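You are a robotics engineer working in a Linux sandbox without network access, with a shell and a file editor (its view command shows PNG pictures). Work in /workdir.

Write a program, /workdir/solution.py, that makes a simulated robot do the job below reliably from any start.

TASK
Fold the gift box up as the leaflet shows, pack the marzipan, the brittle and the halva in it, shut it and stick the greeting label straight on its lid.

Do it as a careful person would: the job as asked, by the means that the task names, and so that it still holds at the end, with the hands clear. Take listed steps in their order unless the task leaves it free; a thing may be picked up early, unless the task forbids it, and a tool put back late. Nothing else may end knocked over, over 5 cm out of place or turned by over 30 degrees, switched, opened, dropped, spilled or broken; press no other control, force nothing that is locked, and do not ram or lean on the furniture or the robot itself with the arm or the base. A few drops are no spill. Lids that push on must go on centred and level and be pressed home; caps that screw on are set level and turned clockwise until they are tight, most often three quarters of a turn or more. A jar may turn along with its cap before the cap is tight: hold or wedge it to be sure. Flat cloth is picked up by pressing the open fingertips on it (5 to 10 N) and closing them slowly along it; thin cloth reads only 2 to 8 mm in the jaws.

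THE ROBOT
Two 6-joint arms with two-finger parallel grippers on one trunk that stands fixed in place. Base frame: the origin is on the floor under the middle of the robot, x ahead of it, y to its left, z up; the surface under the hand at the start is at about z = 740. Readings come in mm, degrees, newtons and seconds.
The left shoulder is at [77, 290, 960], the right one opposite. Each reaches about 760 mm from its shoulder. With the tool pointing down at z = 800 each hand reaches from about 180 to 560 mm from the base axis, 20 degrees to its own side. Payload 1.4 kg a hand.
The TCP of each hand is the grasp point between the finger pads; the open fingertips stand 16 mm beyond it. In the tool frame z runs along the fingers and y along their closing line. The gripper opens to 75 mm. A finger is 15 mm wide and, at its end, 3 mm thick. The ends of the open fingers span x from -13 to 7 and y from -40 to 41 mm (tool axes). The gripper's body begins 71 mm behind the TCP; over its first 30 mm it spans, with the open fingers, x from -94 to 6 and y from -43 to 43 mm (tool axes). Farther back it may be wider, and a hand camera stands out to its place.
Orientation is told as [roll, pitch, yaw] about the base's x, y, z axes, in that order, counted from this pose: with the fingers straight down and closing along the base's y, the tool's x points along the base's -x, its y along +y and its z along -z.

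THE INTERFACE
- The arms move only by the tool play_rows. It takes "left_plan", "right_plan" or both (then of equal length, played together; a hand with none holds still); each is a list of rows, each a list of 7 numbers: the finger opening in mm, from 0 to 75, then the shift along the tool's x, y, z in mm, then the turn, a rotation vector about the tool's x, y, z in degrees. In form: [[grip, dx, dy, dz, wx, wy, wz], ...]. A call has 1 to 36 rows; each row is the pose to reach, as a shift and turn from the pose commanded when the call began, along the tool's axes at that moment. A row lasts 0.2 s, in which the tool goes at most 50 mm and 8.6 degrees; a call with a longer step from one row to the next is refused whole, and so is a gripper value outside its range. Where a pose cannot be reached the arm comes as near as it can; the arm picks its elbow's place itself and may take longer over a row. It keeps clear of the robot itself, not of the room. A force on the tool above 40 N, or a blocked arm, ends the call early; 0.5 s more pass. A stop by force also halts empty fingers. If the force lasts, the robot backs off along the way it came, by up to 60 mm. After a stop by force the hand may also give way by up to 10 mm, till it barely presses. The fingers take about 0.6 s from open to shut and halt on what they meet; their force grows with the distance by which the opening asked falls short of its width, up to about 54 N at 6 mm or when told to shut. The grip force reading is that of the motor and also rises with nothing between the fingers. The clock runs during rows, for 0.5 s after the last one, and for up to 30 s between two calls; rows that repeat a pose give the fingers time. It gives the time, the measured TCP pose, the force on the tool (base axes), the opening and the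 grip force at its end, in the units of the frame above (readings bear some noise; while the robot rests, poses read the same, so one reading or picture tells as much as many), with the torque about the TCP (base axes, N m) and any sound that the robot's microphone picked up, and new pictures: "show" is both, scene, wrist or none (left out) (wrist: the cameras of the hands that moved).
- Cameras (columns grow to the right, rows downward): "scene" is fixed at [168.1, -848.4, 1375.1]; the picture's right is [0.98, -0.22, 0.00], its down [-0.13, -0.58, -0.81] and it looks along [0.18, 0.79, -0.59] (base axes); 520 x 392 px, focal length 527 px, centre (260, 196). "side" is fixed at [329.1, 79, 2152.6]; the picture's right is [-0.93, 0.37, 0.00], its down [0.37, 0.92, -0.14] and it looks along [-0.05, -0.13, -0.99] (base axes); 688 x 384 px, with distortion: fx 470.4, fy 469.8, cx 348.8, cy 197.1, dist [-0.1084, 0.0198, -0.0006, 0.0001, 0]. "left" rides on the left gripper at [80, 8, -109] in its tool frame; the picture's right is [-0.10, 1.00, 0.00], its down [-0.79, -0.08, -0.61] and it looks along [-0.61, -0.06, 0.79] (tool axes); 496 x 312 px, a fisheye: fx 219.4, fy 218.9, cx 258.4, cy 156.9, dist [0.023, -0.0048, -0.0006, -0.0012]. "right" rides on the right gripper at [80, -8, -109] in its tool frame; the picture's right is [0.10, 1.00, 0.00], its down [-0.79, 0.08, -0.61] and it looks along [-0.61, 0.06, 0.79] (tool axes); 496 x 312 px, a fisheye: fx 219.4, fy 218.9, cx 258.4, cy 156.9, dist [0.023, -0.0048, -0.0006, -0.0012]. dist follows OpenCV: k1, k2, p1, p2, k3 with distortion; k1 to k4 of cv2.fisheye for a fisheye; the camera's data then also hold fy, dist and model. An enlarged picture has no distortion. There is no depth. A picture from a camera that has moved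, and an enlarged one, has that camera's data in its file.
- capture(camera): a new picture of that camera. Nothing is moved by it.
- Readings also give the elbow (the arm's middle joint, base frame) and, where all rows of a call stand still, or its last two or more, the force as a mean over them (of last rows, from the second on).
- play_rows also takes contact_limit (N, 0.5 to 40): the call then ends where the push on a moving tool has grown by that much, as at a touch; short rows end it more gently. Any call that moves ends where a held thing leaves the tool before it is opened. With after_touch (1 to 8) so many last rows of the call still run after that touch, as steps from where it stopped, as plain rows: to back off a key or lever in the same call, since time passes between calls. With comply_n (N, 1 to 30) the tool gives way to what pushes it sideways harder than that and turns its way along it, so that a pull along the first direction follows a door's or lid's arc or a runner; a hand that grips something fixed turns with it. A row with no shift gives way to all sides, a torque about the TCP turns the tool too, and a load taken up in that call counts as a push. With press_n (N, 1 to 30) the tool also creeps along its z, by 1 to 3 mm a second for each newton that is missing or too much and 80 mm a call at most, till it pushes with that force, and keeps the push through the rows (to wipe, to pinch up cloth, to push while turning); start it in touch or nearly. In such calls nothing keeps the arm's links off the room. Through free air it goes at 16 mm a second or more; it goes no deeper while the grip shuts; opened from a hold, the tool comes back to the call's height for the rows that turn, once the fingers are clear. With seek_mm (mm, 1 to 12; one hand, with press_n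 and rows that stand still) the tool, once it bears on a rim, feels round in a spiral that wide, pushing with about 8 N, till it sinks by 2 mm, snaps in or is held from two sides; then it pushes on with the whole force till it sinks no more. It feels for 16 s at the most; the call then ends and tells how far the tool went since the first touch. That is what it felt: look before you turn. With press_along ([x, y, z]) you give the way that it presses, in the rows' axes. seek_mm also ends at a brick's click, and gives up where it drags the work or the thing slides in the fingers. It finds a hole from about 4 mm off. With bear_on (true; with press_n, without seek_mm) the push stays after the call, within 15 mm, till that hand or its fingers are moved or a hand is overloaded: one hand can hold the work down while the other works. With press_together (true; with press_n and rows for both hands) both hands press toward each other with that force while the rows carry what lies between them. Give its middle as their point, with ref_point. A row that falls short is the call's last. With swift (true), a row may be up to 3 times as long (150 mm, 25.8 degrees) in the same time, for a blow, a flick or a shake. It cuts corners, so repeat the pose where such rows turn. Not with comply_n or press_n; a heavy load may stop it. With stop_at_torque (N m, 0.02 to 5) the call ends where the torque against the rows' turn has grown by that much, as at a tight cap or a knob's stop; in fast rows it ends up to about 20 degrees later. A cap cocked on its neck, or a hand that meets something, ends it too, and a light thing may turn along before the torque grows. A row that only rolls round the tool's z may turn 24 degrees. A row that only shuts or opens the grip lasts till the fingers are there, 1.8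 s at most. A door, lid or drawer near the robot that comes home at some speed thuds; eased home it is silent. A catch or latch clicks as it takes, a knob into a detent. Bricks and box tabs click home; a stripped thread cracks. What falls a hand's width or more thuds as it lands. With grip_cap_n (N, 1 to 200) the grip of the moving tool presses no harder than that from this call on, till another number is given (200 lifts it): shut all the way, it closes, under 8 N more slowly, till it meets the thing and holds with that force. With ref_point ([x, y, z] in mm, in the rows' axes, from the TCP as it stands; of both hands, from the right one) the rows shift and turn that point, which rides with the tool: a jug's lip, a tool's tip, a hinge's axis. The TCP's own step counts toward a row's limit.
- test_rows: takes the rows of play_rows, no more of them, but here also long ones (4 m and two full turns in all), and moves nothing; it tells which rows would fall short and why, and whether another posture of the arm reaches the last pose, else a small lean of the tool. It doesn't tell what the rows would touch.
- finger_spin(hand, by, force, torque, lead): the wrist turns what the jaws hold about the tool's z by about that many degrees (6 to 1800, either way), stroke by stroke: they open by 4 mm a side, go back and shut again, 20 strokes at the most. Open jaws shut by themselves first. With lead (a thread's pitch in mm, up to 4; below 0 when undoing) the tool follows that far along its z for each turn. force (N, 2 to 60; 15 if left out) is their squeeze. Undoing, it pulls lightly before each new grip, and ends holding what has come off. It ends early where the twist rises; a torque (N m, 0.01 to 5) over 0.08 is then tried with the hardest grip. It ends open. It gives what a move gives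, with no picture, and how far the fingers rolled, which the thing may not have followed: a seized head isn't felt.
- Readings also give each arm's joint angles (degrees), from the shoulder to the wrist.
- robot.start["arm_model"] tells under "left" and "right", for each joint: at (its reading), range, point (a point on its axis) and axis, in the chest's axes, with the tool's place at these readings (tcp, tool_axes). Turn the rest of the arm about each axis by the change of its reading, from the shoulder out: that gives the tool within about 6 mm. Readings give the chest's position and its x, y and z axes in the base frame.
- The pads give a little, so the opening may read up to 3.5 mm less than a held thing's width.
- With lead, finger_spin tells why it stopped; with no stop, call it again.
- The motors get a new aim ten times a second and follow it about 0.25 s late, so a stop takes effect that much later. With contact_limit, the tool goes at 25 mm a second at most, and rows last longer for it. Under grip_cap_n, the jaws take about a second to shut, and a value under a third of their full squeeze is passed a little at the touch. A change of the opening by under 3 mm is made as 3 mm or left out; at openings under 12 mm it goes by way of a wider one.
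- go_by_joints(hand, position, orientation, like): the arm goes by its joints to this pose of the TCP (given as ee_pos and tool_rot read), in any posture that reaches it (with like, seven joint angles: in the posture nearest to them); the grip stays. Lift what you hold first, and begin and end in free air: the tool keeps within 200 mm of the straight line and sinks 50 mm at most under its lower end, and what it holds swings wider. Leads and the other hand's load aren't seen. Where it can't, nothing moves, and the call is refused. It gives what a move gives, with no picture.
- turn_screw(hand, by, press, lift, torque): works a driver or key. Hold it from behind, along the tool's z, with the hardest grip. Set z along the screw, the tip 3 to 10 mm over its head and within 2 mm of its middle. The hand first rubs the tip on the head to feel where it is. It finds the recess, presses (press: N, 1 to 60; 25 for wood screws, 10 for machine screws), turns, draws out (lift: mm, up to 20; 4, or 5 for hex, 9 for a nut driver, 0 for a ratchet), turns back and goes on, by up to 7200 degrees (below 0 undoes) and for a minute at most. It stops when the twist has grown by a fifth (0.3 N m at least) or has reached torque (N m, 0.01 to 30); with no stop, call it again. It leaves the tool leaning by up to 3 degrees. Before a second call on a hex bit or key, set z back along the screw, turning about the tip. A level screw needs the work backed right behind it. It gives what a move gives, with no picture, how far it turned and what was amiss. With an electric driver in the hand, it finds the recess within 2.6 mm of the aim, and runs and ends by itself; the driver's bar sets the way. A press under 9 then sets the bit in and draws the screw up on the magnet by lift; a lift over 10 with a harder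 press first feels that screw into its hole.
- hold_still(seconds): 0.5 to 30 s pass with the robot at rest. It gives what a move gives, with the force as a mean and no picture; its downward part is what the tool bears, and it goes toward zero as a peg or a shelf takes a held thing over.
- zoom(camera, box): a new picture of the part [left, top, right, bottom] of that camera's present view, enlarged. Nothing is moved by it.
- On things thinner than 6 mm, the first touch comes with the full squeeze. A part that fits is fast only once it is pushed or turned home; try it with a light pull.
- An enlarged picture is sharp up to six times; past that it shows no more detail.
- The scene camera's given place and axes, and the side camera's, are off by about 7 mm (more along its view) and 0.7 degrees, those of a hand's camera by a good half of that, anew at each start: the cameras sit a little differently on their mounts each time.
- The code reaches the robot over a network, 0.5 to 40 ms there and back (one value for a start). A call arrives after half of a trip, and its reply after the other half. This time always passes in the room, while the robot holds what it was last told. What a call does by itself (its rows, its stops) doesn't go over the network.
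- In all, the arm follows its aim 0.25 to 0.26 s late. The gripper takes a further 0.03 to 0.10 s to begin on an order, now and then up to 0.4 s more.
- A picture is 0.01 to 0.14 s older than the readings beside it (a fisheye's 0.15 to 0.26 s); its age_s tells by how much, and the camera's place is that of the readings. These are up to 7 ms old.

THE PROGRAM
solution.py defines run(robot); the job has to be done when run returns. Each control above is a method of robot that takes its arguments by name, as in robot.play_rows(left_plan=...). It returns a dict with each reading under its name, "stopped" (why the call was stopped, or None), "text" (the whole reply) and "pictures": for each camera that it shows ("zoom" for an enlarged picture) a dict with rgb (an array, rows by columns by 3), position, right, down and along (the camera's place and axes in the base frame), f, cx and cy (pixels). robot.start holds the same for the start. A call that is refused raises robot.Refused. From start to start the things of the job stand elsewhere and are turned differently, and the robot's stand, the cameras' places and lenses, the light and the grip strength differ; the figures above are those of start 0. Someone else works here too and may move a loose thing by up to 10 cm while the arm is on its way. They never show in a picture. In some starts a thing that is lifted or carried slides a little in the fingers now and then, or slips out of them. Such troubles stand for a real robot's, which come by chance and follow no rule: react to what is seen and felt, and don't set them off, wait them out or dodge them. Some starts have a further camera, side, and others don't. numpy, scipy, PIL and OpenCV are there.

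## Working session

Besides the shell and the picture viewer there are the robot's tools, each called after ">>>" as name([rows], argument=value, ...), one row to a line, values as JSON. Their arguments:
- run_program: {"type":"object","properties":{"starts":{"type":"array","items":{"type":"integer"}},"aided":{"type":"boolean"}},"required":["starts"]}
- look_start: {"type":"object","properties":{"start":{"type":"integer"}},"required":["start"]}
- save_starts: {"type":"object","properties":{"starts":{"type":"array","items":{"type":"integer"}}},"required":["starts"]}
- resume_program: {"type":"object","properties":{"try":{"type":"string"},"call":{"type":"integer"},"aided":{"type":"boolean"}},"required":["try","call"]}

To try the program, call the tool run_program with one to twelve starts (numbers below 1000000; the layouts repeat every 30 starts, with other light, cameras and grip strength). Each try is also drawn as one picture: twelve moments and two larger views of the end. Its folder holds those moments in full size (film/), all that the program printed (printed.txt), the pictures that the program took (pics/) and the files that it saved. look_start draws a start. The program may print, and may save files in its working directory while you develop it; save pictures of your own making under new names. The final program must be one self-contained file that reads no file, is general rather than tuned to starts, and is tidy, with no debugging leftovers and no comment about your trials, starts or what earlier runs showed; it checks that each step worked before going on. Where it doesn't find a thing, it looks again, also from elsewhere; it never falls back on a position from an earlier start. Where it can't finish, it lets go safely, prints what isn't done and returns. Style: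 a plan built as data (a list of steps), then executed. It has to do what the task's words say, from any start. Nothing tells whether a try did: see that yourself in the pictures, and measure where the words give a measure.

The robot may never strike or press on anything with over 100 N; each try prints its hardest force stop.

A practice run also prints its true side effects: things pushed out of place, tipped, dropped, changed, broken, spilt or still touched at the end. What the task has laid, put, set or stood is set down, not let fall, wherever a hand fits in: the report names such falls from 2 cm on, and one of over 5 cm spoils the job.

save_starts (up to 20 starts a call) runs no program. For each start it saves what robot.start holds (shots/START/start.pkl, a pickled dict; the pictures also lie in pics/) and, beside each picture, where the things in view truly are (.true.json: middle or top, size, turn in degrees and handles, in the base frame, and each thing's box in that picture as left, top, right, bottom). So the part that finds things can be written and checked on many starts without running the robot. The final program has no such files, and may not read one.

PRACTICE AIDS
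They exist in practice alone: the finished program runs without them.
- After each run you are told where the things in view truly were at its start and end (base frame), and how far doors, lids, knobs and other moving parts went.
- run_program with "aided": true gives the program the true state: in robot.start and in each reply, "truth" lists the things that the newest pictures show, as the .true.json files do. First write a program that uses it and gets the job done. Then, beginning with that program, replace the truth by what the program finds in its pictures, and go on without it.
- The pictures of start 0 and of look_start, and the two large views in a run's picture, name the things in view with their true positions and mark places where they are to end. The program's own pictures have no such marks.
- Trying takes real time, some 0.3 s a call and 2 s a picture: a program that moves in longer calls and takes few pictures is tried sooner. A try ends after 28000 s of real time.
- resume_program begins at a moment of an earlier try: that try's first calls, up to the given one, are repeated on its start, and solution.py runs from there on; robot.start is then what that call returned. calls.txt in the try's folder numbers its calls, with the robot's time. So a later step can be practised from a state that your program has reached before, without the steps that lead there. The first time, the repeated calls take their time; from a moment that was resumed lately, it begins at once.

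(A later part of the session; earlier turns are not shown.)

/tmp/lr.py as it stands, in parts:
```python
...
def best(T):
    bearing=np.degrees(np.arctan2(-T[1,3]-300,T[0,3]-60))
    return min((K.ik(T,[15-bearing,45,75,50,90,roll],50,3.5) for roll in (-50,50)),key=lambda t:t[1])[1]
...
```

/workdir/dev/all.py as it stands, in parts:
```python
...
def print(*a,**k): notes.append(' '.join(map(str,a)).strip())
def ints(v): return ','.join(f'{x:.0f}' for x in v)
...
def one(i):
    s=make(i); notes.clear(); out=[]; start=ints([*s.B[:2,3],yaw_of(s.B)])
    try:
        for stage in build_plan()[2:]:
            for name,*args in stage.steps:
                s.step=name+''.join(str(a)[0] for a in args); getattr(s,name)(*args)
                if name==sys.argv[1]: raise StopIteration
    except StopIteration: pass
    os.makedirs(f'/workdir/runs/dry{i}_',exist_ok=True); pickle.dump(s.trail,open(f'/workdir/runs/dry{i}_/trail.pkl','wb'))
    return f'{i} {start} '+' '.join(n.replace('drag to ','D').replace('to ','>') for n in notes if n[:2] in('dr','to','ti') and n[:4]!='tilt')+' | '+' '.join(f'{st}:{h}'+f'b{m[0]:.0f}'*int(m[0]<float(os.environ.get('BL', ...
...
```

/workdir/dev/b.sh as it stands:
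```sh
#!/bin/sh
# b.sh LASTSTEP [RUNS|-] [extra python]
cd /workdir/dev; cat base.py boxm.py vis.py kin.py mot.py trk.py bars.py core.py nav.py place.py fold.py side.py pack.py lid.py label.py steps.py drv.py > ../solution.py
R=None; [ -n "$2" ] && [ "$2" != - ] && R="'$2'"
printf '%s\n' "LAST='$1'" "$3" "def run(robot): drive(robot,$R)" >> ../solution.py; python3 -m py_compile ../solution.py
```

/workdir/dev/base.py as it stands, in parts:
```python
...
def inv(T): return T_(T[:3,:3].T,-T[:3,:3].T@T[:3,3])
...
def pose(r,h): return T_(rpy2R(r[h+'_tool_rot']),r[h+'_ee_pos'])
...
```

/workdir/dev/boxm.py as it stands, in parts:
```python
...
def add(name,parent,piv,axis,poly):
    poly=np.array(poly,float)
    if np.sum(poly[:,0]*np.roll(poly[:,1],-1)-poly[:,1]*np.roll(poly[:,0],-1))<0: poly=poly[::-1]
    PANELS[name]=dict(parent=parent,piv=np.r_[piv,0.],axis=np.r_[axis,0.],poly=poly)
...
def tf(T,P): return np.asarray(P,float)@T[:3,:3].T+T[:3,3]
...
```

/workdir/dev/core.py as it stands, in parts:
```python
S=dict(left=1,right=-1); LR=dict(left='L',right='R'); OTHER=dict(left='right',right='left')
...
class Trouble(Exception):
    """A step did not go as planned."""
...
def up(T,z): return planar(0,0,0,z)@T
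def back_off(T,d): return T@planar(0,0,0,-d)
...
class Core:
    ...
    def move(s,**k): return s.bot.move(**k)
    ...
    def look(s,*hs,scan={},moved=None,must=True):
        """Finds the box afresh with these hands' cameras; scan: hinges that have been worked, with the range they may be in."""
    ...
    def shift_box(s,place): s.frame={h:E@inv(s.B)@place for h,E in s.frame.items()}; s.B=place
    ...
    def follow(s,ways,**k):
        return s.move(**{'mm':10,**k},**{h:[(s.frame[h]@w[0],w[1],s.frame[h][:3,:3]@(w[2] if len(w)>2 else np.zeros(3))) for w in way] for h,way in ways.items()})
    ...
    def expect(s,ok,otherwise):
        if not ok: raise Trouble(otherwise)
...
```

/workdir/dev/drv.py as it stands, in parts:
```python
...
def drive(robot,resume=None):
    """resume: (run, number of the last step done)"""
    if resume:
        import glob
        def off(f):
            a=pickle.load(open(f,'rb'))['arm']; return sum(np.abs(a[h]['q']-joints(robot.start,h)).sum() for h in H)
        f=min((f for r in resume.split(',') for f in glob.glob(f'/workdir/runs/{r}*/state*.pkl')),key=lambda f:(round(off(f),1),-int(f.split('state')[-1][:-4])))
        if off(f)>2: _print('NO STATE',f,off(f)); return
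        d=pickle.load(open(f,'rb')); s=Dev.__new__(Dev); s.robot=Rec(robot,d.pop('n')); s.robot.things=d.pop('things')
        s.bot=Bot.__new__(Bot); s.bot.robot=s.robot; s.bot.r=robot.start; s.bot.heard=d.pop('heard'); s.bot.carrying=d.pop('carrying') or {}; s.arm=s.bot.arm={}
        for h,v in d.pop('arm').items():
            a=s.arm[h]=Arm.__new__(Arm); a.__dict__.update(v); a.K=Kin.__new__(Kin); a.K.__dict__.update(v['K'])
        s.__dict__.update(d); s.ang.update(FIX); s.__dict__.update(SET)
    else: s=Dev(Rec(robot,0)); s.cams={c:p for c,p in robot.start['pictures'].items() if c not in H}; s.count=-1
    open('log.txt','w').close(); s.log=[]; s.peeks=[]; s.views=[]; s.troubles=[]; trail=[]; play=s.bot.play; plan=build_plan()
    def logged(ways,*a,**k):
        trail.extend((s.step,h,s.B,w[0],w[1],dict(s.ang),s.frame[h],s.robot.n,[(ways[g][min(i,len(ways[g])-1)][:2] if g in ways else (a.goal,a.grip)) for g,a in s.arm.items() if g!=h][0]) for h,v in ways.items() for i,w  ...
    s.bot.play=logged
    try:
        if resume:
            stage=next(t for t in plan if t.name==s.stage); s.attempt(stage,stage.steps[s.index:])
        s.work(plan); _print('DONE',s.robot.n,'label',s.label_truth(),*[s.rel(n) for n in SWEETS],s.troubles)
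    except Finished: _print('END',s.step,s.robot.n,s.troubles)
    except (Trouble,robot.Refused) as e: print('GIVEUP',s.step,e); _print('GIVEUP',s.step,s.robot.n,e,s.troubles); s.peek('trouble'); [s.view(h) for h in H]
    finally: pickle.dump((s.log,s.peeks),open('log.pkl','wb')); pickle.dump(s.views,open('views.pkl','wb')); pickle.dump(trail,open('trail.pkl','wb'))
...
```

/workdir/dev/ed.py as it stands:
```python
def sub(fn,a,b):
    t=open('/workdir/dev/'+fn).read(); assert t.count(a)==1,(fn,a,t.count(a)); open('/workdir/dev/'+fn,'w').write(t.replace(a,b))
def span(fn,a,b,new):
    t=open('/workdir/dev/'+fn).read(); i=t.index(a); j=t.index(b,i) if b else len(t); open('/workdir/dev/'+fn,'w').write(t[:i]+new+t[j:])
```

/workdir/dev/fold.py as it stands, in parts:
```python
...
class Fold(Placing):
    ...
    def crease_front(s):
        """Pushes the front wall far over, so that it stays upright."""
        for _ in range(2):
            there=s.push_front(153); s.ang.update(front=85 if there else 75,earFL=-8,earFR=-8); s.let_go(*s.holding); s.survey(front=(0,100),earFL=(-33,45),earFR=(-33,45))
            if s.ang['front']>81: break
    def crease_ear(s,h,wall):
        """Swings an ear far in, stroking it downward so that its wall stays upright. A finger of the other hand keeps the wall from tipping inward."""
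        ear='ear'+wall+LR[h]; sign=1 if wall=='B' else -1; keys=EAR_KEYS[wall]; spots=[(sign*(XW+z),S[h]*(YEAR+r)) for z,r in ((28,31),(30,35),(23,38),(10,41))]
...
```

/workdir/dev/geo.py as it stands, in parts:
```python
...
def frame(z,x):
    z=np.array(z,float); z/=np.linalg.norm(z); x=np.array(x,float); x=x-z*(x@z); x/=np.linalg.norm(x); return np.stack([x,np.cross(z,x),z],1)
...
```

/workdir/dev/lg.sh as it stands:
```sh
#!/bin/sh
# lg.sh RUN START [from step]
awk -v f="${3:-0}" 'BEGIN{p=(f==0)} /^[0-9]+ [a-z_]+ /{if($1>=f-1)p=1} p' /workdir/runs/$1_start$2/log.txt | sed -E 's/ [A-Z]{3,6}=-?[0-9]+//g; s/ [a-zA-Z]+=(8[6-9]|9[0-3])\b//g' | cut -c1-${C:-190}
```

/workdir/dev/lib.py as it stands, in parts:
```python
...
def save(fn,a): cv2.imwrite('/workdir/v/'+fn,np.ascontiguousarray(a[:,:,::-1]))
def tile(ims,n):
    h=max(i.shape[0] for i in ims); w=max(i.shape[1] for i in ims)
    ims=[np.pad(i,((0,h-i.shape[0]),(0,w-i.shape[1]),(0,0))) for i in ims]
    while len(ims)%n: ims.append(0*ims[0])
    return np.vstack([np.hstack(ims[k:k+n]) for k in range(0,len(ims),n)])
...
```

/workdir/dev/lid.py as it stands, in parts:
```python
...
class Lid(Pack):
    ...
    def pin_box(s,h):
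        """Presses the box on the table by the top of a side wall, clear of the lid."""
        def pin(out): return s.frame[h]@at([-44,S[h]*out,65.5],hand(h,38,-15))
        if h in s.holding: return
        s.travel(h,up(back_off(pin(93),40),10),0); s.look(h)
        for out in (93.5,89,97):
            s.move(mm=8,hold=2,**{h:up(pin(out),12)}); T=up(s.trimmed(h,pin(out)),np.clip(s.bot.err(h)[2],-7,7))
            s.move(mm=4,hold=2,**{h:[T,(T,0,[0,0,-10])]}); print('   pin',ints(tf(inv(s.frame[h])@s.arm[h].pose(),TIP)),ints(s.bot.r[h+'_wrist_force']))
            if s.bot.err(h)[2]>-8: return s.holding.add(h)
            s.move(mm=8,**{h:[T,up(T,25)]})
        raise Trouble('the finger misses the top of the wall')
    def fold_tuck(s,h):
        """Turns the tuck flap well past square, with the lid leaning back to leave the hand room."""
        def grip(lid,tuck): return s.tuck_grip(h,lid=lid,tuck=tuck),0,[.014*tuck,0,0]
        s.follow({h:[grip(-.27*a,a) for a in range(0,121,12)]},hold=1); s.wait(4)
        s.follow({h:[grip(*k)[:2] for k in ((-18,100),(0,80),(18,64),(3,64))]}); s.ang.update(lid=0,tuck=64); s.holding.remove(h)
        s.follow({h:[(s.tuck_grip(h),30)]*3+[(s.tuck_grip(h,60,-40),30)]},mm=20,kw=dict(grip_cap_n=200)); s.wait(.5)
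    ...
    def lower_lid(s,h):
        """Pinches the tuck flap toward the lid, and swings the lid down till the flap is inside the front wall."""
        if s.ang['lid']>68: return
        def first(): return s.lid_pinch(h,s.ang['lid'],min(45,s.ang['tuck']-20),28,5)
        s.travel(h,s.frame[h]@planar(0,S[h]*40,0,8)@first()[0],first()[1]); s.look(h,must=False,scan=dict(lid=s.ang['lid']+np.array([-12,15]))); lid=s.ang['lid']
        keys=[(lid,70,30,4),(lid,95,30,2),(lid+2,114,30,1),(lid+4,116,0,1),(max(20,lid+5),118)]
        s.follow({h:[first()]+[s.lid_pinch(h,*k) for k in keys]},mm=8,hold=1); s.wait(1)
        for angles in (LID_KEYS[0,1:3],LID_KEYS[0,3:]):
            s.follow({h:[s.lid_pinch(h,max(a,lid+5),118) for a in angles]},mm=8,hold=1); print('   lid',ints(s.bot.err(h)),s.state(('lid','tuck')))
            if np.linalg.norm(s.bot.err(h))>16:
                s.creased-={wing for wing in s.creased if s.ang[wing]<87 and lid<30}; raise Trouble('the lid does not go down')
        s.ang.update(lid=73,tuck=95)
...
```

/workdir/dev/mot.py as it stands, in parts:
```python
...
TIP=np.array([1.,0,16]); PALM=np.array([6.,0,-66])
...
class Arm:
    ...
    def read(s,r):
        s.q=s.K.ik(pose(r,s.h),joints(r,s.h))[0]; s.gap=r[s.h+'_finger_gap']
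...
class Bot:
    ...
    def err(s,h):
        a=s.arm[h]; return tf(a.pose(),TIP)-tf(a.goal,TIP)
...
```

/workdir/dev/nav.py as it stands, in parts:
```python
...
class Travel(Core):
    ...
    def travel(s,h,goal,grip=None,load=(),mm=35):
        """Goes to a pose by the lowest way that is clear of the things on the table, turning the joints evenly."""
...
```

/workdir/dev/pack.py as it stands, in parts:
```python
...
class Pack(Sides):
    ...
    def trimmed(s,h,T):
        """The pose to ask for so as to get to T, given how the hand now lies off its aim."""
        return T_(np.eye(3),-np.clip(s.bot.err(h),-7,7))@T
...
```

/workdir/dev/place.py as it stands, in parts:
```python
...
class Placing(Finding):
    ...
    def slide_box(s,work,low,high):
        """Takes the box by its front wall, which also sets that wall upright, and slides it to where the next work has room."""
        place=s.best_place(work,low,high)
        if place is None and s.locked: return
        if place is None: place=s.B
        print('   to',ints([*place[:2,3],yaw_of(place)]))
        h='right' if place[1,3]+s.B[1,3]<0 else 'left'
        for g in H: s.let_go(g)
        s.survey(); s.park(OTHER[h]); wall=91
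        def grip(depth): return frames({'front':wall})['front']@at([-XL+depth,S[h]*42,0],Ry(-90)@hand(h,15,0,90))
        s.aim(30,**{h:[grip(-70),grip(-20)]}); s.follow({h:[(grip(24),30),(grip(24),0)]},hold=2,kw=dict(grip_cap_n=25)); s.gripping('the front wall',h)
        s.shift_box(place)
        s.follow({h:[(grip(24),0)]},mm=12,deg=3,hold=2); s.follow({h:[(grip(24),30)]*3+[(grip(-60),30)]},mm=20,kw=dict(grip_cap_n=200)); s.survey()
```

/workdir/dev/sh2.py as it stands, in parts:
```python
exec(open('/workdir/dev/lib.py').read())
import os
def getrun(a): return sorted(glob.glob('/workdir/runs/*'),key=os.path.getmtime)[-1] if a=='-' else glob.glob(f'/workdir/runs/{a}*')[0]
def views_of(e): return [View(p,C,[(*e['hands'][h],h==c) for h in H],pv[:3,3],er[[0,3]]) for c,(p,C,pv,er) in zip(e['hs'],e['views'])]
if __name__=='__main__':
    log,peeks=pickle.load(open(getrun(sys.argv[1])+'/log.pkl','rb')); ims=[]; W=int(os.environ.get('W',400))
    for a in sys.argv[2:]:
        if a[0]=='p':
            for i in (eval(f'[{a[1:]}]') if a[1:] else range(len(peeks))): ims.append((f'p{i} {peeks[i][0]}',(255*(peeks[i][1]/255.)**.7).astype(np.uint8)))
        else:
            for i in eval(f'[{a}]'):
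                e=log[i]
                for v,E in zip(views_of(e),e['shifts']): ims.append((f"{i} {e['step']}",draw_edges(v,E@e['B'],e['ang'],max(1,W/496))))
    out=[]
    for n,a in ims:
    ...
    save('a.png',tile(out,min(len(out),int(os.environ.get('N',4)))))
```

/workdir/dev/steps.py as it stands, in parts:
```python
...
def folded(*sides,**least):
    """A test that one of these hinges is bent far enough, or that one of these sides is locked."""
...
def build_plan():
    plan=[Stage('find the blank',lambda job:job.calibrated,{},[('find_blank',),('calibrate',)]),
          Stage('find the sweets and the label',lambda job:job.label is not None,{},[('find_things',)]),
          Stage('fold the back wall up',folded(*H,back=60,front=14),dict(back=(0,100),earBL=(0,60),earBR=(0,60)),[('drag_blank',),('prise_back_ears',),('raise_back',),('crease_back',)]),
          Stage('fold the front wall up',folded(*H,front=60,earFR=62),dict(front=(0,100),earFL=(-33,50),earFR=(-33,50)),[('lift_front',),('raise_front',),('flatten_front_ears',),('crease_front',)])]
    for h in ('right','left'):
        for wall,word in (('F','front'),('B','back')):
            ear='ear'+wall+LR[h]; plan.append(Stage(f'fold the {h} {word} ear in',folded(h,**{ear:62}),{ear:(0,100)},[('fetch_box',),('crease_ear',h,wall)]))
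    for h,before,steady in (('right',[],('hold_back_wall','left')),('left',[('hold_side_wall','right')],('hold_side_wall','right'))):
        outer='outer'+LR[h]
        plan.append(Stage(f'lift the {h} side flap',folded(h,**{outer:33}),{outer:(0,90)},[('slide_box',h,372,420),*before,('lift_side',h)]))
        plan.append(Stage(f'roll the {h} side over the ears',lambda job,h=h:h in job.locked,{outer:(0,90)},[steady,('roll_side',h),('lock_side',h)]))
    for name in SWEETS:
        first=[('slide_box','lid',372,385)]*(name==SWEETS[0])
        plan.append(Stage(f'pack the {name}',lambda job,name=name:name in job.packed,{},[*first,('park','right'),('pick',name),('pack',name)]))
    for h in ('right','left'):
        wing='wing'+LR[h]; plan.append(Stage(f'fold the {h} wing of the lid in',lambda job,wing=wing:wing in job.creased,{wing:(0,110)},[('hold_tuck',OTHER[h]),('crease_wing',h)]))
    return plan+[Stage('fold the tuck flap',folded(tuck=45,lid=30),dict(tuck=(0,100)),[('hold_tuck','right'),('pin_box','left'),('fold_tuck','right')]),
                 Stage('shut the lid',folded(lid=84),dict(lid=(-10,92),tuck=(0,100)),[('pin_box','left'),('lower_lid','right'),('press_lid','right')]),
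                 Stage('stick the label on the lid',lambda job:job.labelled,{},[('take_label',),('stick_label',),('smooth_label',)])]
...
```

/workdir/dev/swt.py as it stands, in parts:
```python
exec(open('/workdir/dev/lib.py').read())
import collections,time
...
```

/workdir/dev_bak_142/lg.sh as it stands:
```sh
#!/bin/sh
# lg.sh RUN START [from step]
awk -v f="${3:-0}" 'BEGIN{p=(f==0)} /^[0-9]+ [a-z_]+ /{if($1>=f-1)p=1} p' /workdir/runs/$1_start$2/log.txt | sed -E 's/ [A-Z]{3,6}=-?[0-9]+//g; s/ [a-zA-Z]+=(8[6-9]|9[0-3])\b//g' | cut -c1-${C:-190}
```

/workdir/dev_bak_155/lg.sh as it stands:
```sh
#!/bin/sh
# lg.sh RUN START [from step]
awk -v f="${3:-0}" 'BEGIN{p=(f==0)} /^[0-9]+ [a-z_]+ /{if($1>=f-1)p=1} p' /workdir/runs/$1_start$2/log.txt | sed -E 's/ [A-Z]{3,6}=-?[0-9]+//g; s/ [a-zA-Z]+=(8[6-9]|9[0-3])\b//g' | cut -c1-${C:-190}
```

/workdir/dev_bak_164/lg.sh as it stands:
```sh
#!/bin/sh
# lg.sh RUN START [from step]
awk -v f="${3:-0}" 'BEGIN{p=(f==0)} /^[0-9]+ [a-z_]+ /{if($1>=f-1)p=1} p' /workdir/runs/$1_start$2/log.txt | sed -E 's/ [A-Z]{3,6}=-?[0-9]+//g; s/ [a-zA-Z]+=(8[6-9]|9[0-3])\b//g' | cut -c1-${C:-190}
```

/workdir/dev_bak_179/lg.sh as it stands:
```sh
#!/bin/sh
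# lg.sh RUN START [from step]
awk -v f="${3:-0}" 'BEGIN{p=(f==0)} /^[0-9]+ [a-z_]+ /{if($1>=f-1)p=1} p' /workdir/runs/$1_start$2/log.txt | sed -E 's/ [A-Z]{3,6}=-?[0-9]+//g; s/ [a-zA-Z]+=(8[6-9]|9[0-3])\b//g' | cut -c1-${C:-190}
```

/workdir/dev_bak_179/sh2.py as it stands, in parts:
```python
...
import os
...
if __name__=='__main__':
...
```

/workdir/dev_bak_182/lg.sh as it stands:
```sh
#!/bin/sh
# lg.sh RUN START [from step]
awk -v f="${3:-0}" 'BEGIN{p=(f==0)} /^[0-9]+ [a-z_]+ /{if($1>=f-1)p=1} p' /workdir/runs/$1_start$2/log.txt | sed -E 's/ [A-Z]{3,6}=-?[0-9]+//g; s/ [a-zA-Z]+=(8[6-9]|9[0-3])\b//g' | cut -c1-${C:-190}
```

```bash
cd /workdir; cat dev/lib.py | head -20; cat > /tmp/hh.py <<'E'
exec(open('/workdir/dev/lib.py').read())
import itertools
def pts(gap):
    rail=np.array([(x,y,z) for x in np.linspace(-94,6,11) for y in np.linspace(-43,43,9) for z in (-66,-80,-101)])
    return rail
for r in sys.argv[1:]:
  for d in sorted(glob.glob(f'/workdir/runs/{r}*')):
    tr=pickle.load(open(d+'/trail.pkl','rb')); best={}
    for step,h,B,T,g,ang,fr,n,(O,og) in tr:
        A=tf(T,pts(g)); Bp=tf(O,pts(og)); dist=np.linalg.norm(A[:,None]-Bp[None],axis=2).min()
        k=re.sub(r'\d','',step); 
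        if dist<best.get(k,(999,))[0]: best[k]=(round(dist),h[0])
    print(d[-12:],{k:v for k,v in best.items() if v[0]<55})
E
python3 /tmp/hh.py 188
```

```text
import sys,glob
for f in ('base','boxm','vis','kin','mot','trk','bars'): exec(open(f'/workdir/dev/{f}.py').read())
exec(open('/workdir/dev/ortho.py').read().split('from base import *')[1])
def shot(i):
    d=pickle.load(open(f'/workdir/shots/{i}/start.pkl','rb')); T={}
    for f in glob.glob(f'/workdir/shots/{i}/pics/*.true.json'):
        for t in json.load(open(f))['things']: T[t['name']]=t
    return d,T
def boxT(T):
    b=T['gift box']; return T_(Rz(b['yaw']+90),np.array(b['centre'])+[0,0,.4])
def save(fn,a): cv2.imwrite('/workdir/v/'+fn,np.ascontiguousarray(a[:,:,::-1]))
def tile(ims,n):
    h=max(i.shape[0] for i in ims); w=max(i.shape[1] for i in ims)
    ims=[np.pad(i,((0,h-i.shape[0]),(0,w-i.shape[1]),(0,0))) for i in ims]
    while len(ims)%n: ims.append(0*ims[0])
    return np.vstack([np.hstack(ims[k:k+n]) for k in range(0,len(ims),n)])
def lastrun():
    import os
    return sorted(glob.glob('/workdir/runs/*'))[-1]
def loadrec(run):
/188_start19 {'raise_front': (42, 'r'), 'crease_front': (51, 'r'), 'crease_ear': (50, 'r')}
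/188_start20 {'raise_front': (45, 'l'), 'crease_front': (53, 'l'), 'crease_ear': (48, 'r'), 'hold_tuck': (44, 'l'), 'lower_lid': (42, 'r'), 'press_lid': (42, 'l'), 'smooth_label': (44, 'l')}
/188_start21 {'raise_front': (44, 'r'), 'crease_front': (50, 'r'), 'crease_ear': (52, 'r'), 'recover': (38, 'r'), 'hold_tuck': (42, 'l'), 'lower_lid': (38, 'r')}
/188_start22 {'raise_front': (43, 'l'), 'crease_front': (52, 'l'), 'crease_ear': (51, 'r'), 'hold_tuck': (44, 'l'), 'lower_lid': (42, 'r'), 'press_lid': (42, 'l'), 'stick_label': (43, 'r'), 'smooth_label': (40, 'l')}
/188_start23 {'drag_blank': (37, 'l'), 'prise_back_ears': (50, 'l'), 'raise_front': (36, 'l'), 'crease_front': (42, 'l'), 'crease_ear': (49, 'l'), 'hold_tuck': (42, 'l'), 'lower_lid': (43, 'r'), 'press_lid': (44, 'l'), 'stick_label': (25, 'r'), 'smooth_label': (45, 'l')}
/188_start24 {'drag_blank': (41, 'l'), 'raise_front': (40, 'l'), 'crease_front': (48, 'l'), 'crease_ear': (46, 'r'), 'hold_tuck': (51, 'l'), 'lower_lid': (49, 'r'), 'press_lid': (50, 'l'), 'stick_label': (26, 'r'), 'smooth_label': (45, 'l')}
```

```bash
cd /workdir; W=480 N=3 python3 dev/sh2.py 188_start21 p1,2,3,4; cp v/a.png v/b.png; cat dev/vw.py; python3 dev/vw.py 188_start21 53recover,52lower
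```

```text
"""vw.py RUN STEPPREFIX [first:last]: tiles the views taken in these steps"""
exec(open('/workdir/dev/lib.py').read())
import os
V=[v for v in pickle.load(open(glob.glob(f'/workdir/runs/{sys.argv[1]}*')[0]+'/views.pkl','rb')) if v[0].startswith(tuple(sys.argv[2].split(',')))]
if len(sys.argv)>3: V=eval(f'V[{sys.argv[3]}]')
W=int(os.environ.get('W',400)); out=[]
for i,v in enumerate(V):
    a=cv2.resize((255*(v[2]['rgb']/255.)**.7).astype(np.uint8),(W,int(W*v[2]['rgb'].shape[0]/v[2]['rgb'].shape[1])),interpolation=cv2.INTER_AREA); cv2.putText(a,f'{i} {v[0]} {v[1]}',(3,14),0,.5,(255,255,0),1,cv2.LINE_AA); out.append(a)
save('a.png',tile(out,min(len(out),int(os.environ.get('N',4)))))
```

View /workdir/v/b.png

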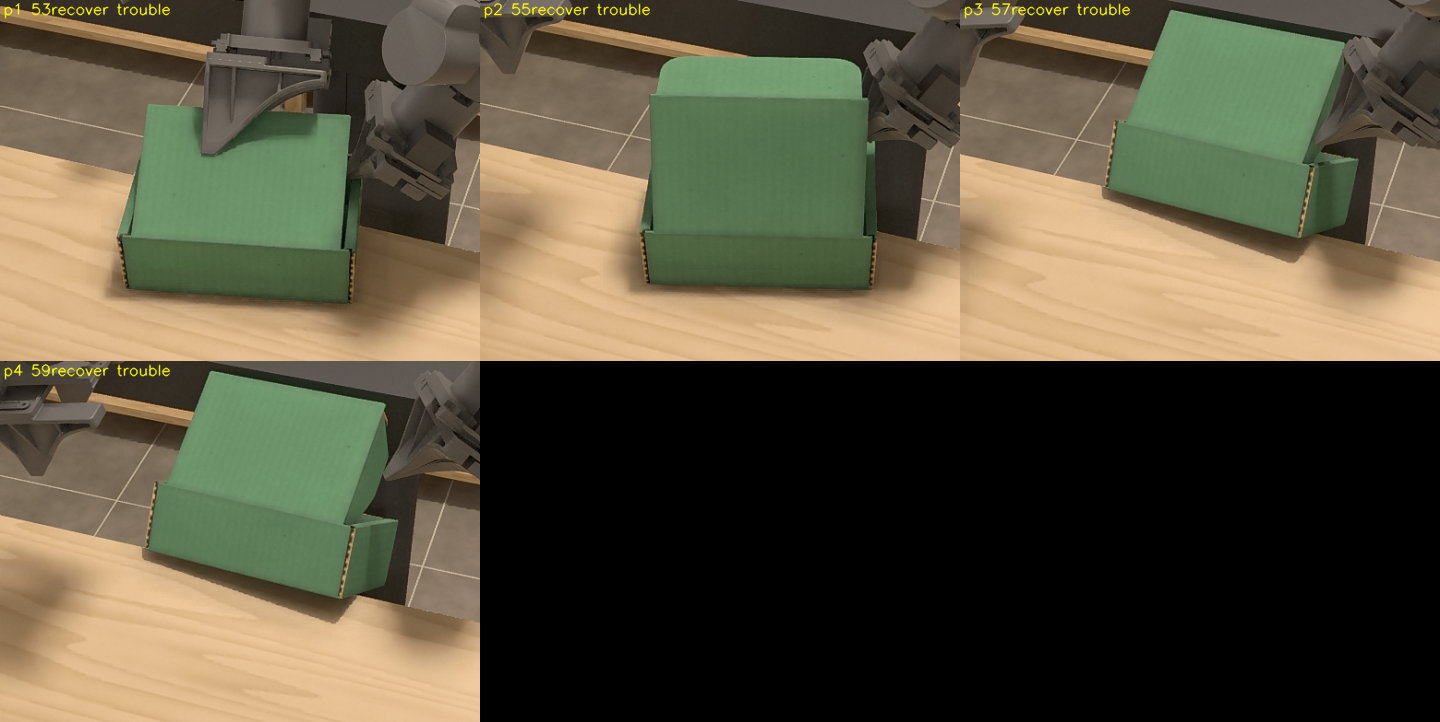

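View /workdir/v/a.png

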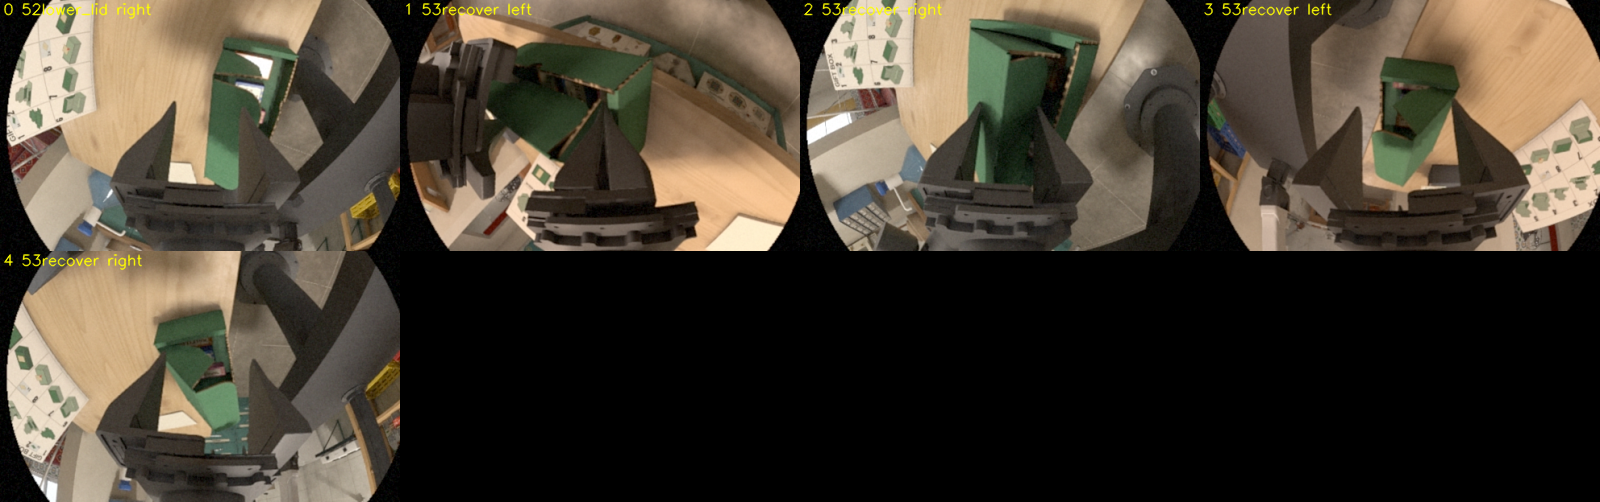

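```bash
cd /workdir; for d in runs/180_* runs/184_* runs/187_* runs/188_*; do echo -n "${d#runs/} "; grep -E "^   (pin -|lid |wing )" $d/log.txt | sed -E 's/ +/ /g; s/ lid=/ L/; s/ tuck=/ T/; s/\.[0-9]//g' | tr -d '\n' | cut -c1-200; echo; done
```

```text
180_start12  wing 147 91 wing 147 45 wing 147 90 pin -45,94,63 -4,7,19 lid -2,-1,5 L42 T119 lid -6,-1,-0 L74 T119

180_start13  wing 147 87 wing 157 92 wing 147 89 pin -43,96,63 -5,6,18 lid 4,3,8 L34 T130 lid 17,7,21 L44 T132 wing 147 90 pin -45,94,53 -0,-0,9 pin -46,92,54 -3,2,11 pin -73,124,18 0,-1,2

180_start14  wing 147 91 wing 147 87 pin -47,95,62 -4,4,18 lid 3,-0,8 L39 T128 lid 1,-1,4 L71 T130

180_start3  wing 147 89 wing 147 89 pin -47,97,64 -5,7,20 lid -0,-0,7 L41 T124 lid -5,-1,0 L76 T120

180_start5  wing 147 91 wing 147 94 pin -44,95,66 -1,6,19 lid -1,1,6 L43 T116 lid -5,3,1 L75 T112

180_start9  wing 147 88 wing 147 91 pin -42,93,64 -5,5,19 lid -0,2,6 L39 T125 lid -1,2,4 L68 T130

184_start0  wing 147 88 wing 147 87 wing 157 98 pin -46,93,65 -5,4,18 lid -6,-3,3 L53 T115 lid -4,-2,7 L73 T115

184_start2  wing 147 88 wing 147 88 pin -49,95,63 -4,5,19 lid 3,-0,6 L38 T122 lid -2,-1,3 L69 T120

184_start43 
184_start6  wing 147 93 wing 147 86 wing 158 95 pin -47,93,64 -4,4,17 lid 1,-3,5 L41 T121 lid -1,-5,3 L72 T123

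184_start7  wing 147 91 wing 147 87 pin -47,96,64 -5,8,20 lid 3,-0,6 L40 T123 lid -1,-1,4 L71 T122

184_start8  wing 147 85 wing 161 69 wing 165 56

187_start10  wing 147 44 wing 147 84 wing 160 97 wing 147 44 wing 147 89 pin -46,93,66 -4,3,17 lid -6,-2,2 L51 T111 lid -4,-0,5 L74 T115

187_start11  wing 147 92 wing 147 89 pin -46,95,62 -6,5,16 lid 2,-1,7 L41 T121 lid -4,-2,0 L75 T118

187_start15  wing 147 91 wing 147 79 wing 160 98 pin -47,96,65 -5,9,21 lid -5,-2,4 L45 T115 lid -6,-2,2 L76 T115

187_start16  wing 147 97 wing 147 97 pin -47,92,64 -3,4,17 lid -4,-0,6 L47 T115 lid -4,-1,4 L75 T114

187_start17  wing 147 43 wing 147 83 wing 160 94 wing 147 84 wing 160 91 pin -44,94,66 -4,4,17 lid 1,-0,6 L43 T123 lid -3,0,2 L74 T119

187_start18  wing 147 85 wing 158 96 wing 147 91 pin -48,97,63 -5,7,20 lid -6,-6,3 L47 T115 lid -4,-8,2 L74 T119

188_start19 
188_start20  wing 147 83 wing 160 95 wing 147 91 pin -45,93,65 -6,6,19 lid 1,1,8 L43 T120 lid -2,0,4 L74 T119

188_start21  wing 147 94 wing 147 44 wing 147 90 pin -44,91,58 -2,-1,12 lid 0,1,6 L44 T119 lid 3,2,17 L61 T122 pin -42,90,57 -3,0,11 pin -45,92,50 -3,-1,9 pin -46,103,50 -5,-1,9 pin -78,122,34 -2,-3,4 pin -47,89,

188_start22  wing 147 95 wing 147 93 pin -46,97,61 -5,4,18 lid 2,-2,8 L41 T121 lid -2,-3,1 L74 T122

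188_start23  wing 147 87 wing 155 100 wing 147 85 wing 158 89 pin -50,96,60 -3,5,18 lid -1,-5,6 L45 T115 lid -3,-4,4 L73 T115

188_start24  wing 147 98 wing 147 86 wing 157 100 pin -45,93,64 -2,4,19 lid -7,1,4 L52 T114 lid -3,2,8 L76 T115
```

```bash
cd /workdir; grep -H -E "^(lift|roll|fold|shut|pack|stick|find)[a-z ]*:" runs/18[0-9]_*/log.txt | cut -c6-150 | sed 's/\/log.txt//'; python3 - <<'E'
exec(open('/workdir/dev/lib.py').read())
out=[]
for r,i in (('188_start21',0),('188_start22',0),('187_start15',0),('188_start24',0),('188_start24',1),('188_start24',2)):
    log,peeks=pickle.load(open(f'/workdir/runs/{r}/log.pkl','rb')); a=(255*(peeks[i][1]/255.)**.7).astype(np.uint8); a=cv2.resize(a,(480,int(480*a.shape[0]/a.shape[1])),interpolation=cv2.INTER_AREA); cv2.putText(a,r+peeks[i][0],(3,14),0,.5,(255,255,0),1,cv2.LINE_AA); out.append(a)
save('a.png',tile(out,3))
E
```

```text
180_start13:fold the front wall up: the front wall slipped off the finger
180_start13:roll the left side over the ears: the side wall is not folded over the ears
180_start13:pack the brittle: the box is not to be made out
180_start13:shut the lid: the lid does not go down
180_start13:fold the tuck flap: the finger misses the top of the wall
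180_start14:lift the left side flap: the side flap did not rise
180_start5:lift the right side flap: the side flap did not rise
184_start2:fold the right wing of the lid in: the box is not to be made out
184_start43:fold the right front ear in: stopped in row 8 (left hand): the force on the tool passed its limit at 40 N (the readings are f
184_start43:fold the right front ear in: stopped in row 5 (left hand): the arm was blocked (hand on something outside); the commanded pos
184_start6:fold the right wing of the lid in: the box is not to be made out
184_start7:stick the label on the lid: the label is not in the jaws
184_start8:fold the right wing of the lid in: the box is not to be made out
184_start8:fold the right wing of the lid in: the box is not to be made out
184_start8:fold the right wing of the lid in: the wing springs back
187_start15:lift the left side flap: the side flap did not rise
188_start19:fold the front wall up: stopped in row 10 (left hand): the arm was blocked; the commanded pose is now the measured one
188_start19:lift the right side flap: the front wall is not in the jaws
188_start19:lift the right side flap: the front wall is not in the jaws
188_start19:lift the right side flap: the front wall is not in the jaws
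188_start19:lift the right side flap: the front wall is not in the jaws
188_start21:lift the left side flap: the side flap is not in the jaws
188_start21:shut the lid: the lid does not go down
188_start21:shut the lid: the finger misses the top of the wall
188_start21:shut the lid: the finger misses the top of the wall
188_start21:shut the lid: the box is not to be made out
188_start22:lift the left side flap: the side flap is not in the jaws
188_start24:fold the back wall up: an ear is not in the jaws
188_start24:fold the back wall up: an ear is not in the jaws
188_start24:roll the right side over the ears: the side wall is not folded over the ears
```

View /workdir/v/a.png

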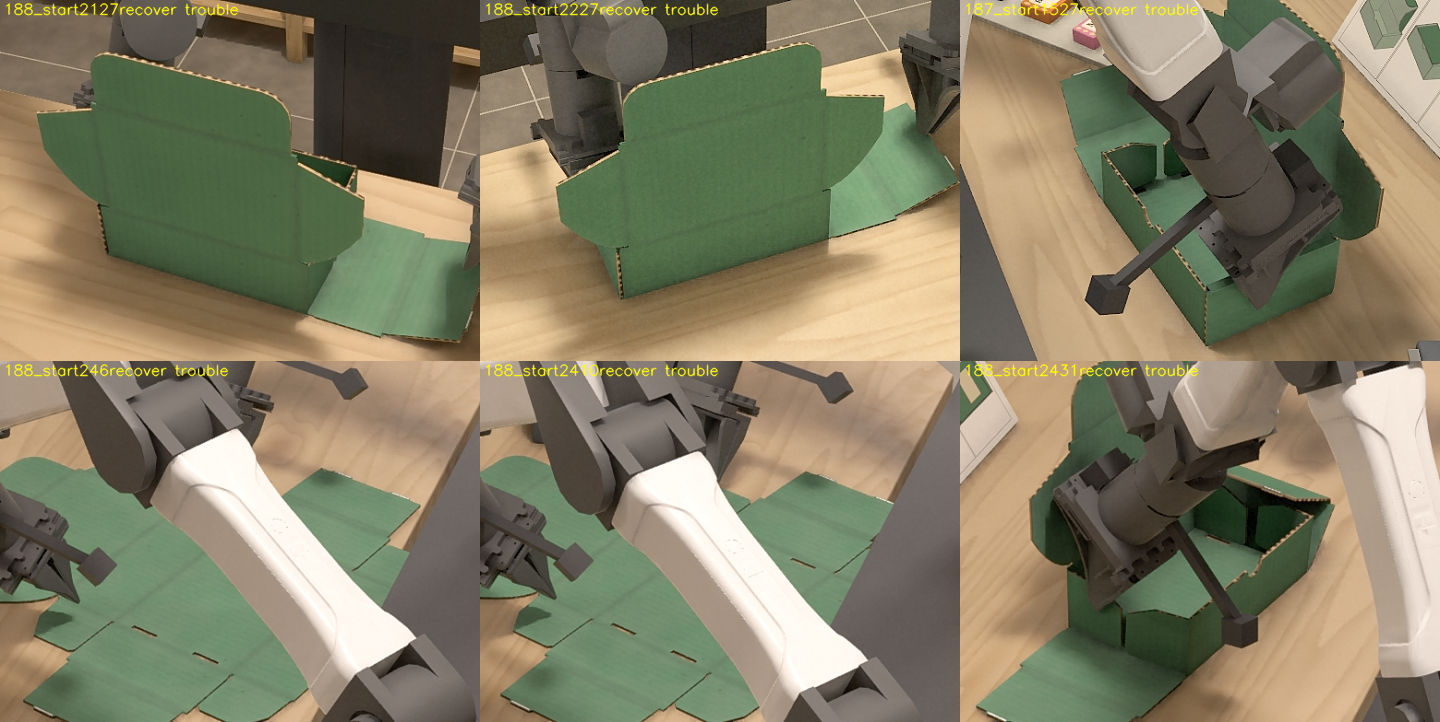

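```bash
cd /workdir; sed -n 1,32p runs/188_start24/log.txt | cut -c1-150; C=150 dev/lg.sh 188 24 27 | head -22;  C=150 dev/lg.sh 188 22 25 | head -8; grep HITCH runs/188_start2[02]/log.txt | grep -v "left the tool" | cut -c1-220
```

```text
0 find_blank @ 4 348,-42,-16,0  
1 calibrate @ 23 348,-42,-16,0  
   found marzipan=0.99 brittle=0.59 halva=0.00 label=1.00
   found marzipan=0.99 brittle=0.81 halva=0.90 label=1.00
    marz -4,6,1    brit -7,7,0    halv -10,7,1    gree -2,5,1
2 find_things @ 28 348,-42,-16,0  
   drag to 335,-57,-10
3 drag_blank @ 40 343,-51,-13,0  
4 prise_back_ears @ 49 327,-93,-15,0  
   to 400,-70,0
fold the back wall up: an ear is not in the jaws
6 recover @ 60 327,-93,-15,0  
7 drag_blank @ 63 327,-93,-15,0  
8 prise_back_ears @ 72 309,-138,-17,0  
   to 400,-70,0
fold the back wall up: an ear is not in the jaws
10 recover @ 83 309,-138,-17,0  
   drag to 289,-134,-11
   drag to 286,-123,-16
11 drag_blank @ 104 303,-134,-15,0  
12 prise_back_ears @ 113 303,-133,-15,0  earBL=13 earBR=17
   to 400,-70,0
13 raise_back @ 121 407,-78,1,0 BACK=86 earBL=57 earBR=57
to left
14 crease_back @ 137 408,-77,-3,0 BACK=79 earBL=14 earBR=5
to left 10
   hold 8.6 -0.4 -2,-3,24
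   hold 7.6 -1.3 -3,-4,22
15 lift_front @ 158 413,-75,-4,0 EARFL=31 EARBL=11 back=78 earBR=5 front=26
to left
16 raise_front @ 165 417,-73,-6,0 EARFL=31 EARBL=11 back=76 earBR=5 front=49
17 flatten_front_ears @ 172 417,-73,-6,0 EARBL=11 back=76 earBR=5 front=39
26 crease_ear left B @ 235 419,-73,-5,0  back=70 earFL=81 earFR=85 front=83
   to 392,-50,-15
27 slide_box right @ 248 394,-61,-16,0 earFL=81 earFR=85
   hold -0.3 -2.1 -4,4,18
28 lift_side right @ 262 394,-62,-16,0 back=70 earFL=81 innerR=7 outerR=45 topR=14
29 hold_back_wall left @ 267 393,-61,-14,0 earFL=81 innerR=7 topR=14
   press 17 6 -5,1,27 5,11,13 19.9
   press 13 8 -4,2,31 4,10,12 18.7
roll the right side over the ears: the side wall is not folded over the ears
  look#48 lr 996 0.73 d-3,4,1 innerR=97(51)
31 recover @ 282 396,-58,-13,0 earBL=84 earFL=81 earFR=85 innerR=51 outerR=51 topR=52
  look#49 l 571 0.89 d-2,3,1 innerR=98(51)
32 hold_back_wall left @ 286 399,-57,-11,0 earFL=81
   press 17 6 -6,0,25 -1,10,9 18.0
   press 13 8 -5,-0,27 -1,10,9 16.6
   press 9.5 8 -6,-2,29 -1,7,9 10.1
   press 6 8 -12,-7,29 -1,6,9 10.1
33 roll_side right @ 292 400,-53,-11,0 earFL=81 innerR=109 topR=69
   press 6 13 -8,-4,31 -3,5,5 9.8
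   press 17 0 -1,1,-4 0,3,-0 16.8
   press 13 10 -8,-1,29 0,5,10 14.2
   press 9.5 10 -13,-7,28 1,5,10 11.5
24 slide_box left @ 257 364,-95,0,0 earBL=84 innerR=98 topR=81
25 hold_side_wall right @ 261 362,-96,1,0 innerR=99 topR=81
lift the left side flap: the side flap is not in the jaws
27 recover @ 276 364,-101,0,0 earBL=84 innerR=99 topR=80
28 slide_box left @ 276 364,-101,0,0 earBL=84 innerR=99 topR=80
29 hold_side_wall right @ 280 363,-104,0,0 innerR=100 topR=81
30 lift_side left @ 289 362,-106,0,0 innerL=10 innerR=100 topL=14 topR=81
31 hold_side_wall right @ 289 362,-106,0,0 innerL=10 innerR=100 topL=14 topR=81
runs/188_start20/log.txt:   HITCH stopped in row 6 (left hand): the force on the tool passed its limit at 40 N (the readings 327,-260,842 F-0,2,4 F-0,0,-0
runs/188_start20/log.txt:   HITCH stopped in row 7 (right hand): the force on the tool passed its limit at 42 N (the reading 354,-235,762 F0,0,1 F-2,-3,10
runs/188_start20/log.txt:   HITCH stopped in row 12 (right hand): the force on the tool passed its limit at 42 N (the readin 354,-235,762 F0,-1,0 F-2,-1,10
runs/188_start22/log.txt:   HITCH stopped in row 2 (left hand): the force on the tool passed its limit at 40 N (the readings 376,-7,762 F-2,1,4 F-0,0,-0
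```

```bash
cd /workdir; python3 - <<'E'
exec(open('/workdir/dev/ed.py').read())
sub('place.py',"wall=91\n","wall=max(91*bool(s.locked),s.ang['front'])\n")
sub('place.py',"        s.shift_box(place)\n","        wall=91; s.follow({h:[(grip(24),0)]}); s.shift_box(place)\n")
sub('steps.py',"folded(*H,front=60,earFR=62)","lambda job:'front' in job.creased")
sub('fold.py',"""            if s.ang['front']>81: break
""","""            if s.ang['front']>81: break
        s.expect(s.ang['front']>65,'the front wall springs back'); s.creased.add('front')
""")
sub('lid.py',"s.creased-={wing for wing in s.creased if s.ang[wing]<87 and lid<30}","s.creased-={wing for wing in ('wingL','wingR') if s.ang[wing]<87 and lid<30}")
span('lid.py',"        s.travel(h,up(back_off(pin(93),40),10),0); s.look(h)","    def fold_tuck","""        s.travel(h,up(back_off(pin(94),40),10),0); s.look(h); out=94
        for _ in range(4):
            s.move(mm=8,hold=2,**{h:up(pin(out),14)}); s.look(h,must=False); s.move(mm=8,hold=2,**{h:up(pin(out),9)})
            T=up(s.trimmed(h,pin(out)),np.clip(s.bot.err(h)[2],-7,7))
            for force in (4,10):
                s.move(mm=4,hold=2,**{h:[T,(T,0,[0,0,-force])][force>4:]}); slip=tf(inv(pin(out))@s.arm[h].pose(),TIP)-TIP; slip=pin(out)[:3,:3]@slip; print('   pin',force,ints(tf(inv(s.frame[h])@s.arm[h].pose(),TIP)),ints(s.bot.r[h+'_wrist_force']))
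                if slip[2]<-6.5: break
            else: return s.holding.add(h)
            s.move(mm=8,**{h:[s.arm[h].pose(),up(pin(out),20)]}); out+=-3 if S[h]*slip[1]>2 else 3
        raise Trouble('the finger misses the top of the wall')
""")
E
cat dev/nav.py; dev/b.sh prise_back 188 'TSTEP=("4",); TRACE=(3,"earBR","earBL"); TPEEK=dict(cam="right",size=60); VERBOSE=1; LOUD=1'
```

```text
@lru_cache
def hand_cloud(gap):
    pairs=[(part[:,None]+part[None]).reshape(-1,3)/2 for part in hand_parts(gap)]
    wrist=[(-44+60*c,60*si,z) for si,c in zip(*sincos(np.arange(0,360,45))) for z in (-165,-220)]
    return np.unique(np.vstack(pairs+[wrist,np.linspace((0,0,-125),(70,0,-122),4)]).round(),axis=0)
def slab(T,length,width): return tf(T,[(x,y,0) for x in np.linspace(-length/2,length/2,int(length/18)+2) for y in np.linspace(-width/2,width/2,int(width/18)+2)])
class Travel(Core):
    def blocks(s):
        """The tops of the label, its feeder and the sweets, as far as they have been found: pose, length and width."""
        feeder=[] if s.label is None else [(s.label@planar(40,0,0),120,118),(s.label,85,60)]
        return feeder+[(up(T,SIZE[n][2]),*SIZE[n][:2]) for n,T in s.sweets.items()]
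    def obstacles(s):
        """Points on top of everything that stands on the table."""
        F=stack(s.B,s.ang)
        return np.vstack([carry(F,RIM[::5],RIM_PANEL[::5]),carry(F,INNER,INNER_PANEL)]+[slab(*block) for block in s.blocks()])
    def room(s,poses,gap,load=()):
        """The least clearance of the hand, and of what it carries, in these poses."""
        tops=s.obstacles(); cloud=np.vstack([hand_cloud(gap),*load]); least=[]
        for T in poses:
            P=tf(T,cloud); P=P[P[:,2]<tops[:,2].max()+40]; near=tops[np.linalg.norm(tops[:,:2]-T[:2,3],axis=1)<300]
            d=P[:,None]-near; d[...,2]=np.maximum(d[...,2],0)
            least.append(min(np.sqrt((d*d).sum(2).min(initial=1600)),(P[:,2]-TABLE+15).min(initial=40)))
        return np.array(least)
    def posture(s,h,T):
        a=s.arm[h]; bearing=np.degrees(np.arctan2(S[h]*T[1,3]-300,T[0,3]-60))
        return min((a.K.ik(T,[15-bearing,45,75,50,90,roll],50,3.5) for roll in (-50,50)),key=lambda t:t[1])
    def strain(s,h,*poses,spare=10):
        """A cost for poses that lie beyond the arm's reach, or close to the robot's body, the label feeder or the sweets."""
        costs=[]
        for T in poses:
            q,miss=s.posture(h,T); near=99
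            for top,*size in s.blocks():
                P=tf(inv(top)@T,hand_cloud(0)); near=min(near,np.c_[np.abs(P[:,:2])-np.divide(size,2),P[:,2]].max(1).min())
            costs.append(25*miss+2*max(0,18-body_room(T))+4*max(0,q[2]-145)+5*max(0,spare-near))
        return max(costs)
    def in_reach(s,h,T):
        return h+' hand would fall short' not in s.robot.test_rows(**{h+'_plan':[as_row(s.arm[h].cmd,T,0)]})
    def travel(s,h,goal,grip=None,load=(),mm=35):
        """Goes to a pose by the lowest way that is clear of the things on the table, turning the joints evenly."""
        a=s.arm[h]; grip=a.grip if grip is None else grip; ways=[]
        def raised(T,z): return up(T,max(0,z-tf(T,TIP)[2]))
        for z in (0,830,880,930,1010):
            for beside in ([],[s.B@at([-50,S[h]*240,95],hand(h,0,-20))]):
                stops=[a.goal]+[raised(T,z) for T in [a.goal]+beside+[goal]]+[goal]; qs=[s.posture(h,T)[0] for T in stops]
                way=[a.K.fk(q) for p,n in zip(qs,qs[1:]) for q in np.linspace(p,n,int(np.abs(n-p).max()/5)+2)[1:] if np.abs(n-p).max()>.1]
                room=s.room([a.goal]+way+[goal],max(grip,a.gap),load); ends=np.minimum(np.linalg.norm([T[:3,3]-a.goal[:3,3] for T in [a.goal]+way+[goal]],axis=1)/4+room[0],
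                     np.linalg.norm([T[:3,3]-goal[:3,3] for T in [a.goal]+way+[goal]],axis=1)/4+room[-1])
                ways.append(((room-np.minimum(22,.7*ends)).min(),way))
                if ways[-1][0]>=0: break
            if ways[-1][0]>=0: break
        margin,way=max(ways,key=lambda w:w[0])
        if margin<0: print('   tight way',h,round(margin))
        s.move(mm=mm,deg=8,hold=2,**{h:[(T,grip) for T in way[:-1]+[goal]]})
LOOKOUTS=dict(left=[(400,310,910),(400,430,900),(400,200,900),(530,330,890),(290,330,900)],right=[(430,-420,960),(430,-500,960),(430,-320,960),(500,-450,930),(350,-450,960)])
class Finding(Travel):
    def hunt(s,*names):
        """Looks over the table from one place after another till it has seen these things. Returns their poses."""
        found={n:(None,0) for n in names}; sought={h:[n for n in names if (n=='label')==(h=='right')] for h in H}
        for k in range(5):
            hs=[h for h in H if any(found[n][1]<.65 for n in sought[h])]; goals={h:at(LOOKOUTS[h][k],hand(h,0,-15,70)) for h in hs}
            if s.label is None and hs:
                s.move(mm=35,deg=7,hold=2,**{h:[(up(s.arm[h].goal,max(0,930-s.arm[h].goal[2,3])),OPEN),(goals[h],OPEN)] for h in hs})
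            for h in hs:
                if s.label is not None: s.travel(h,goals[h],OPEN)
                v=s.view(h)
                for n in sought[h]:
                    found[n]=max(found[n],find_label(v) if n=='label' else find_block(v,n,BOARD_Z-2,(150,800),(-150,560)),key=lambda f:f[1])
            if hs: print('   found',*[f'{n}={score:.2f}' for n,(_,score) in found.items()])
        for n,(_,score) in found.items(): s.expect(score>.4,'the %s is not to be found'%n)
        return {n:T for n,(T,_) in found.items()}
    def find_things(s):
        s.sweets=s.hunt(*SIZE); s.label=s.sweets.pop('label')
        places=np.array([T[:2,3] for T in s.sweets.values()]); row=np.linalg.svd(places-places.mean(0))[2][0]
        s.board=planar(*places.mean(0),np.degrees(np.arctan2(row[1],row[0])),BOARD_Z); s.check_things()
```

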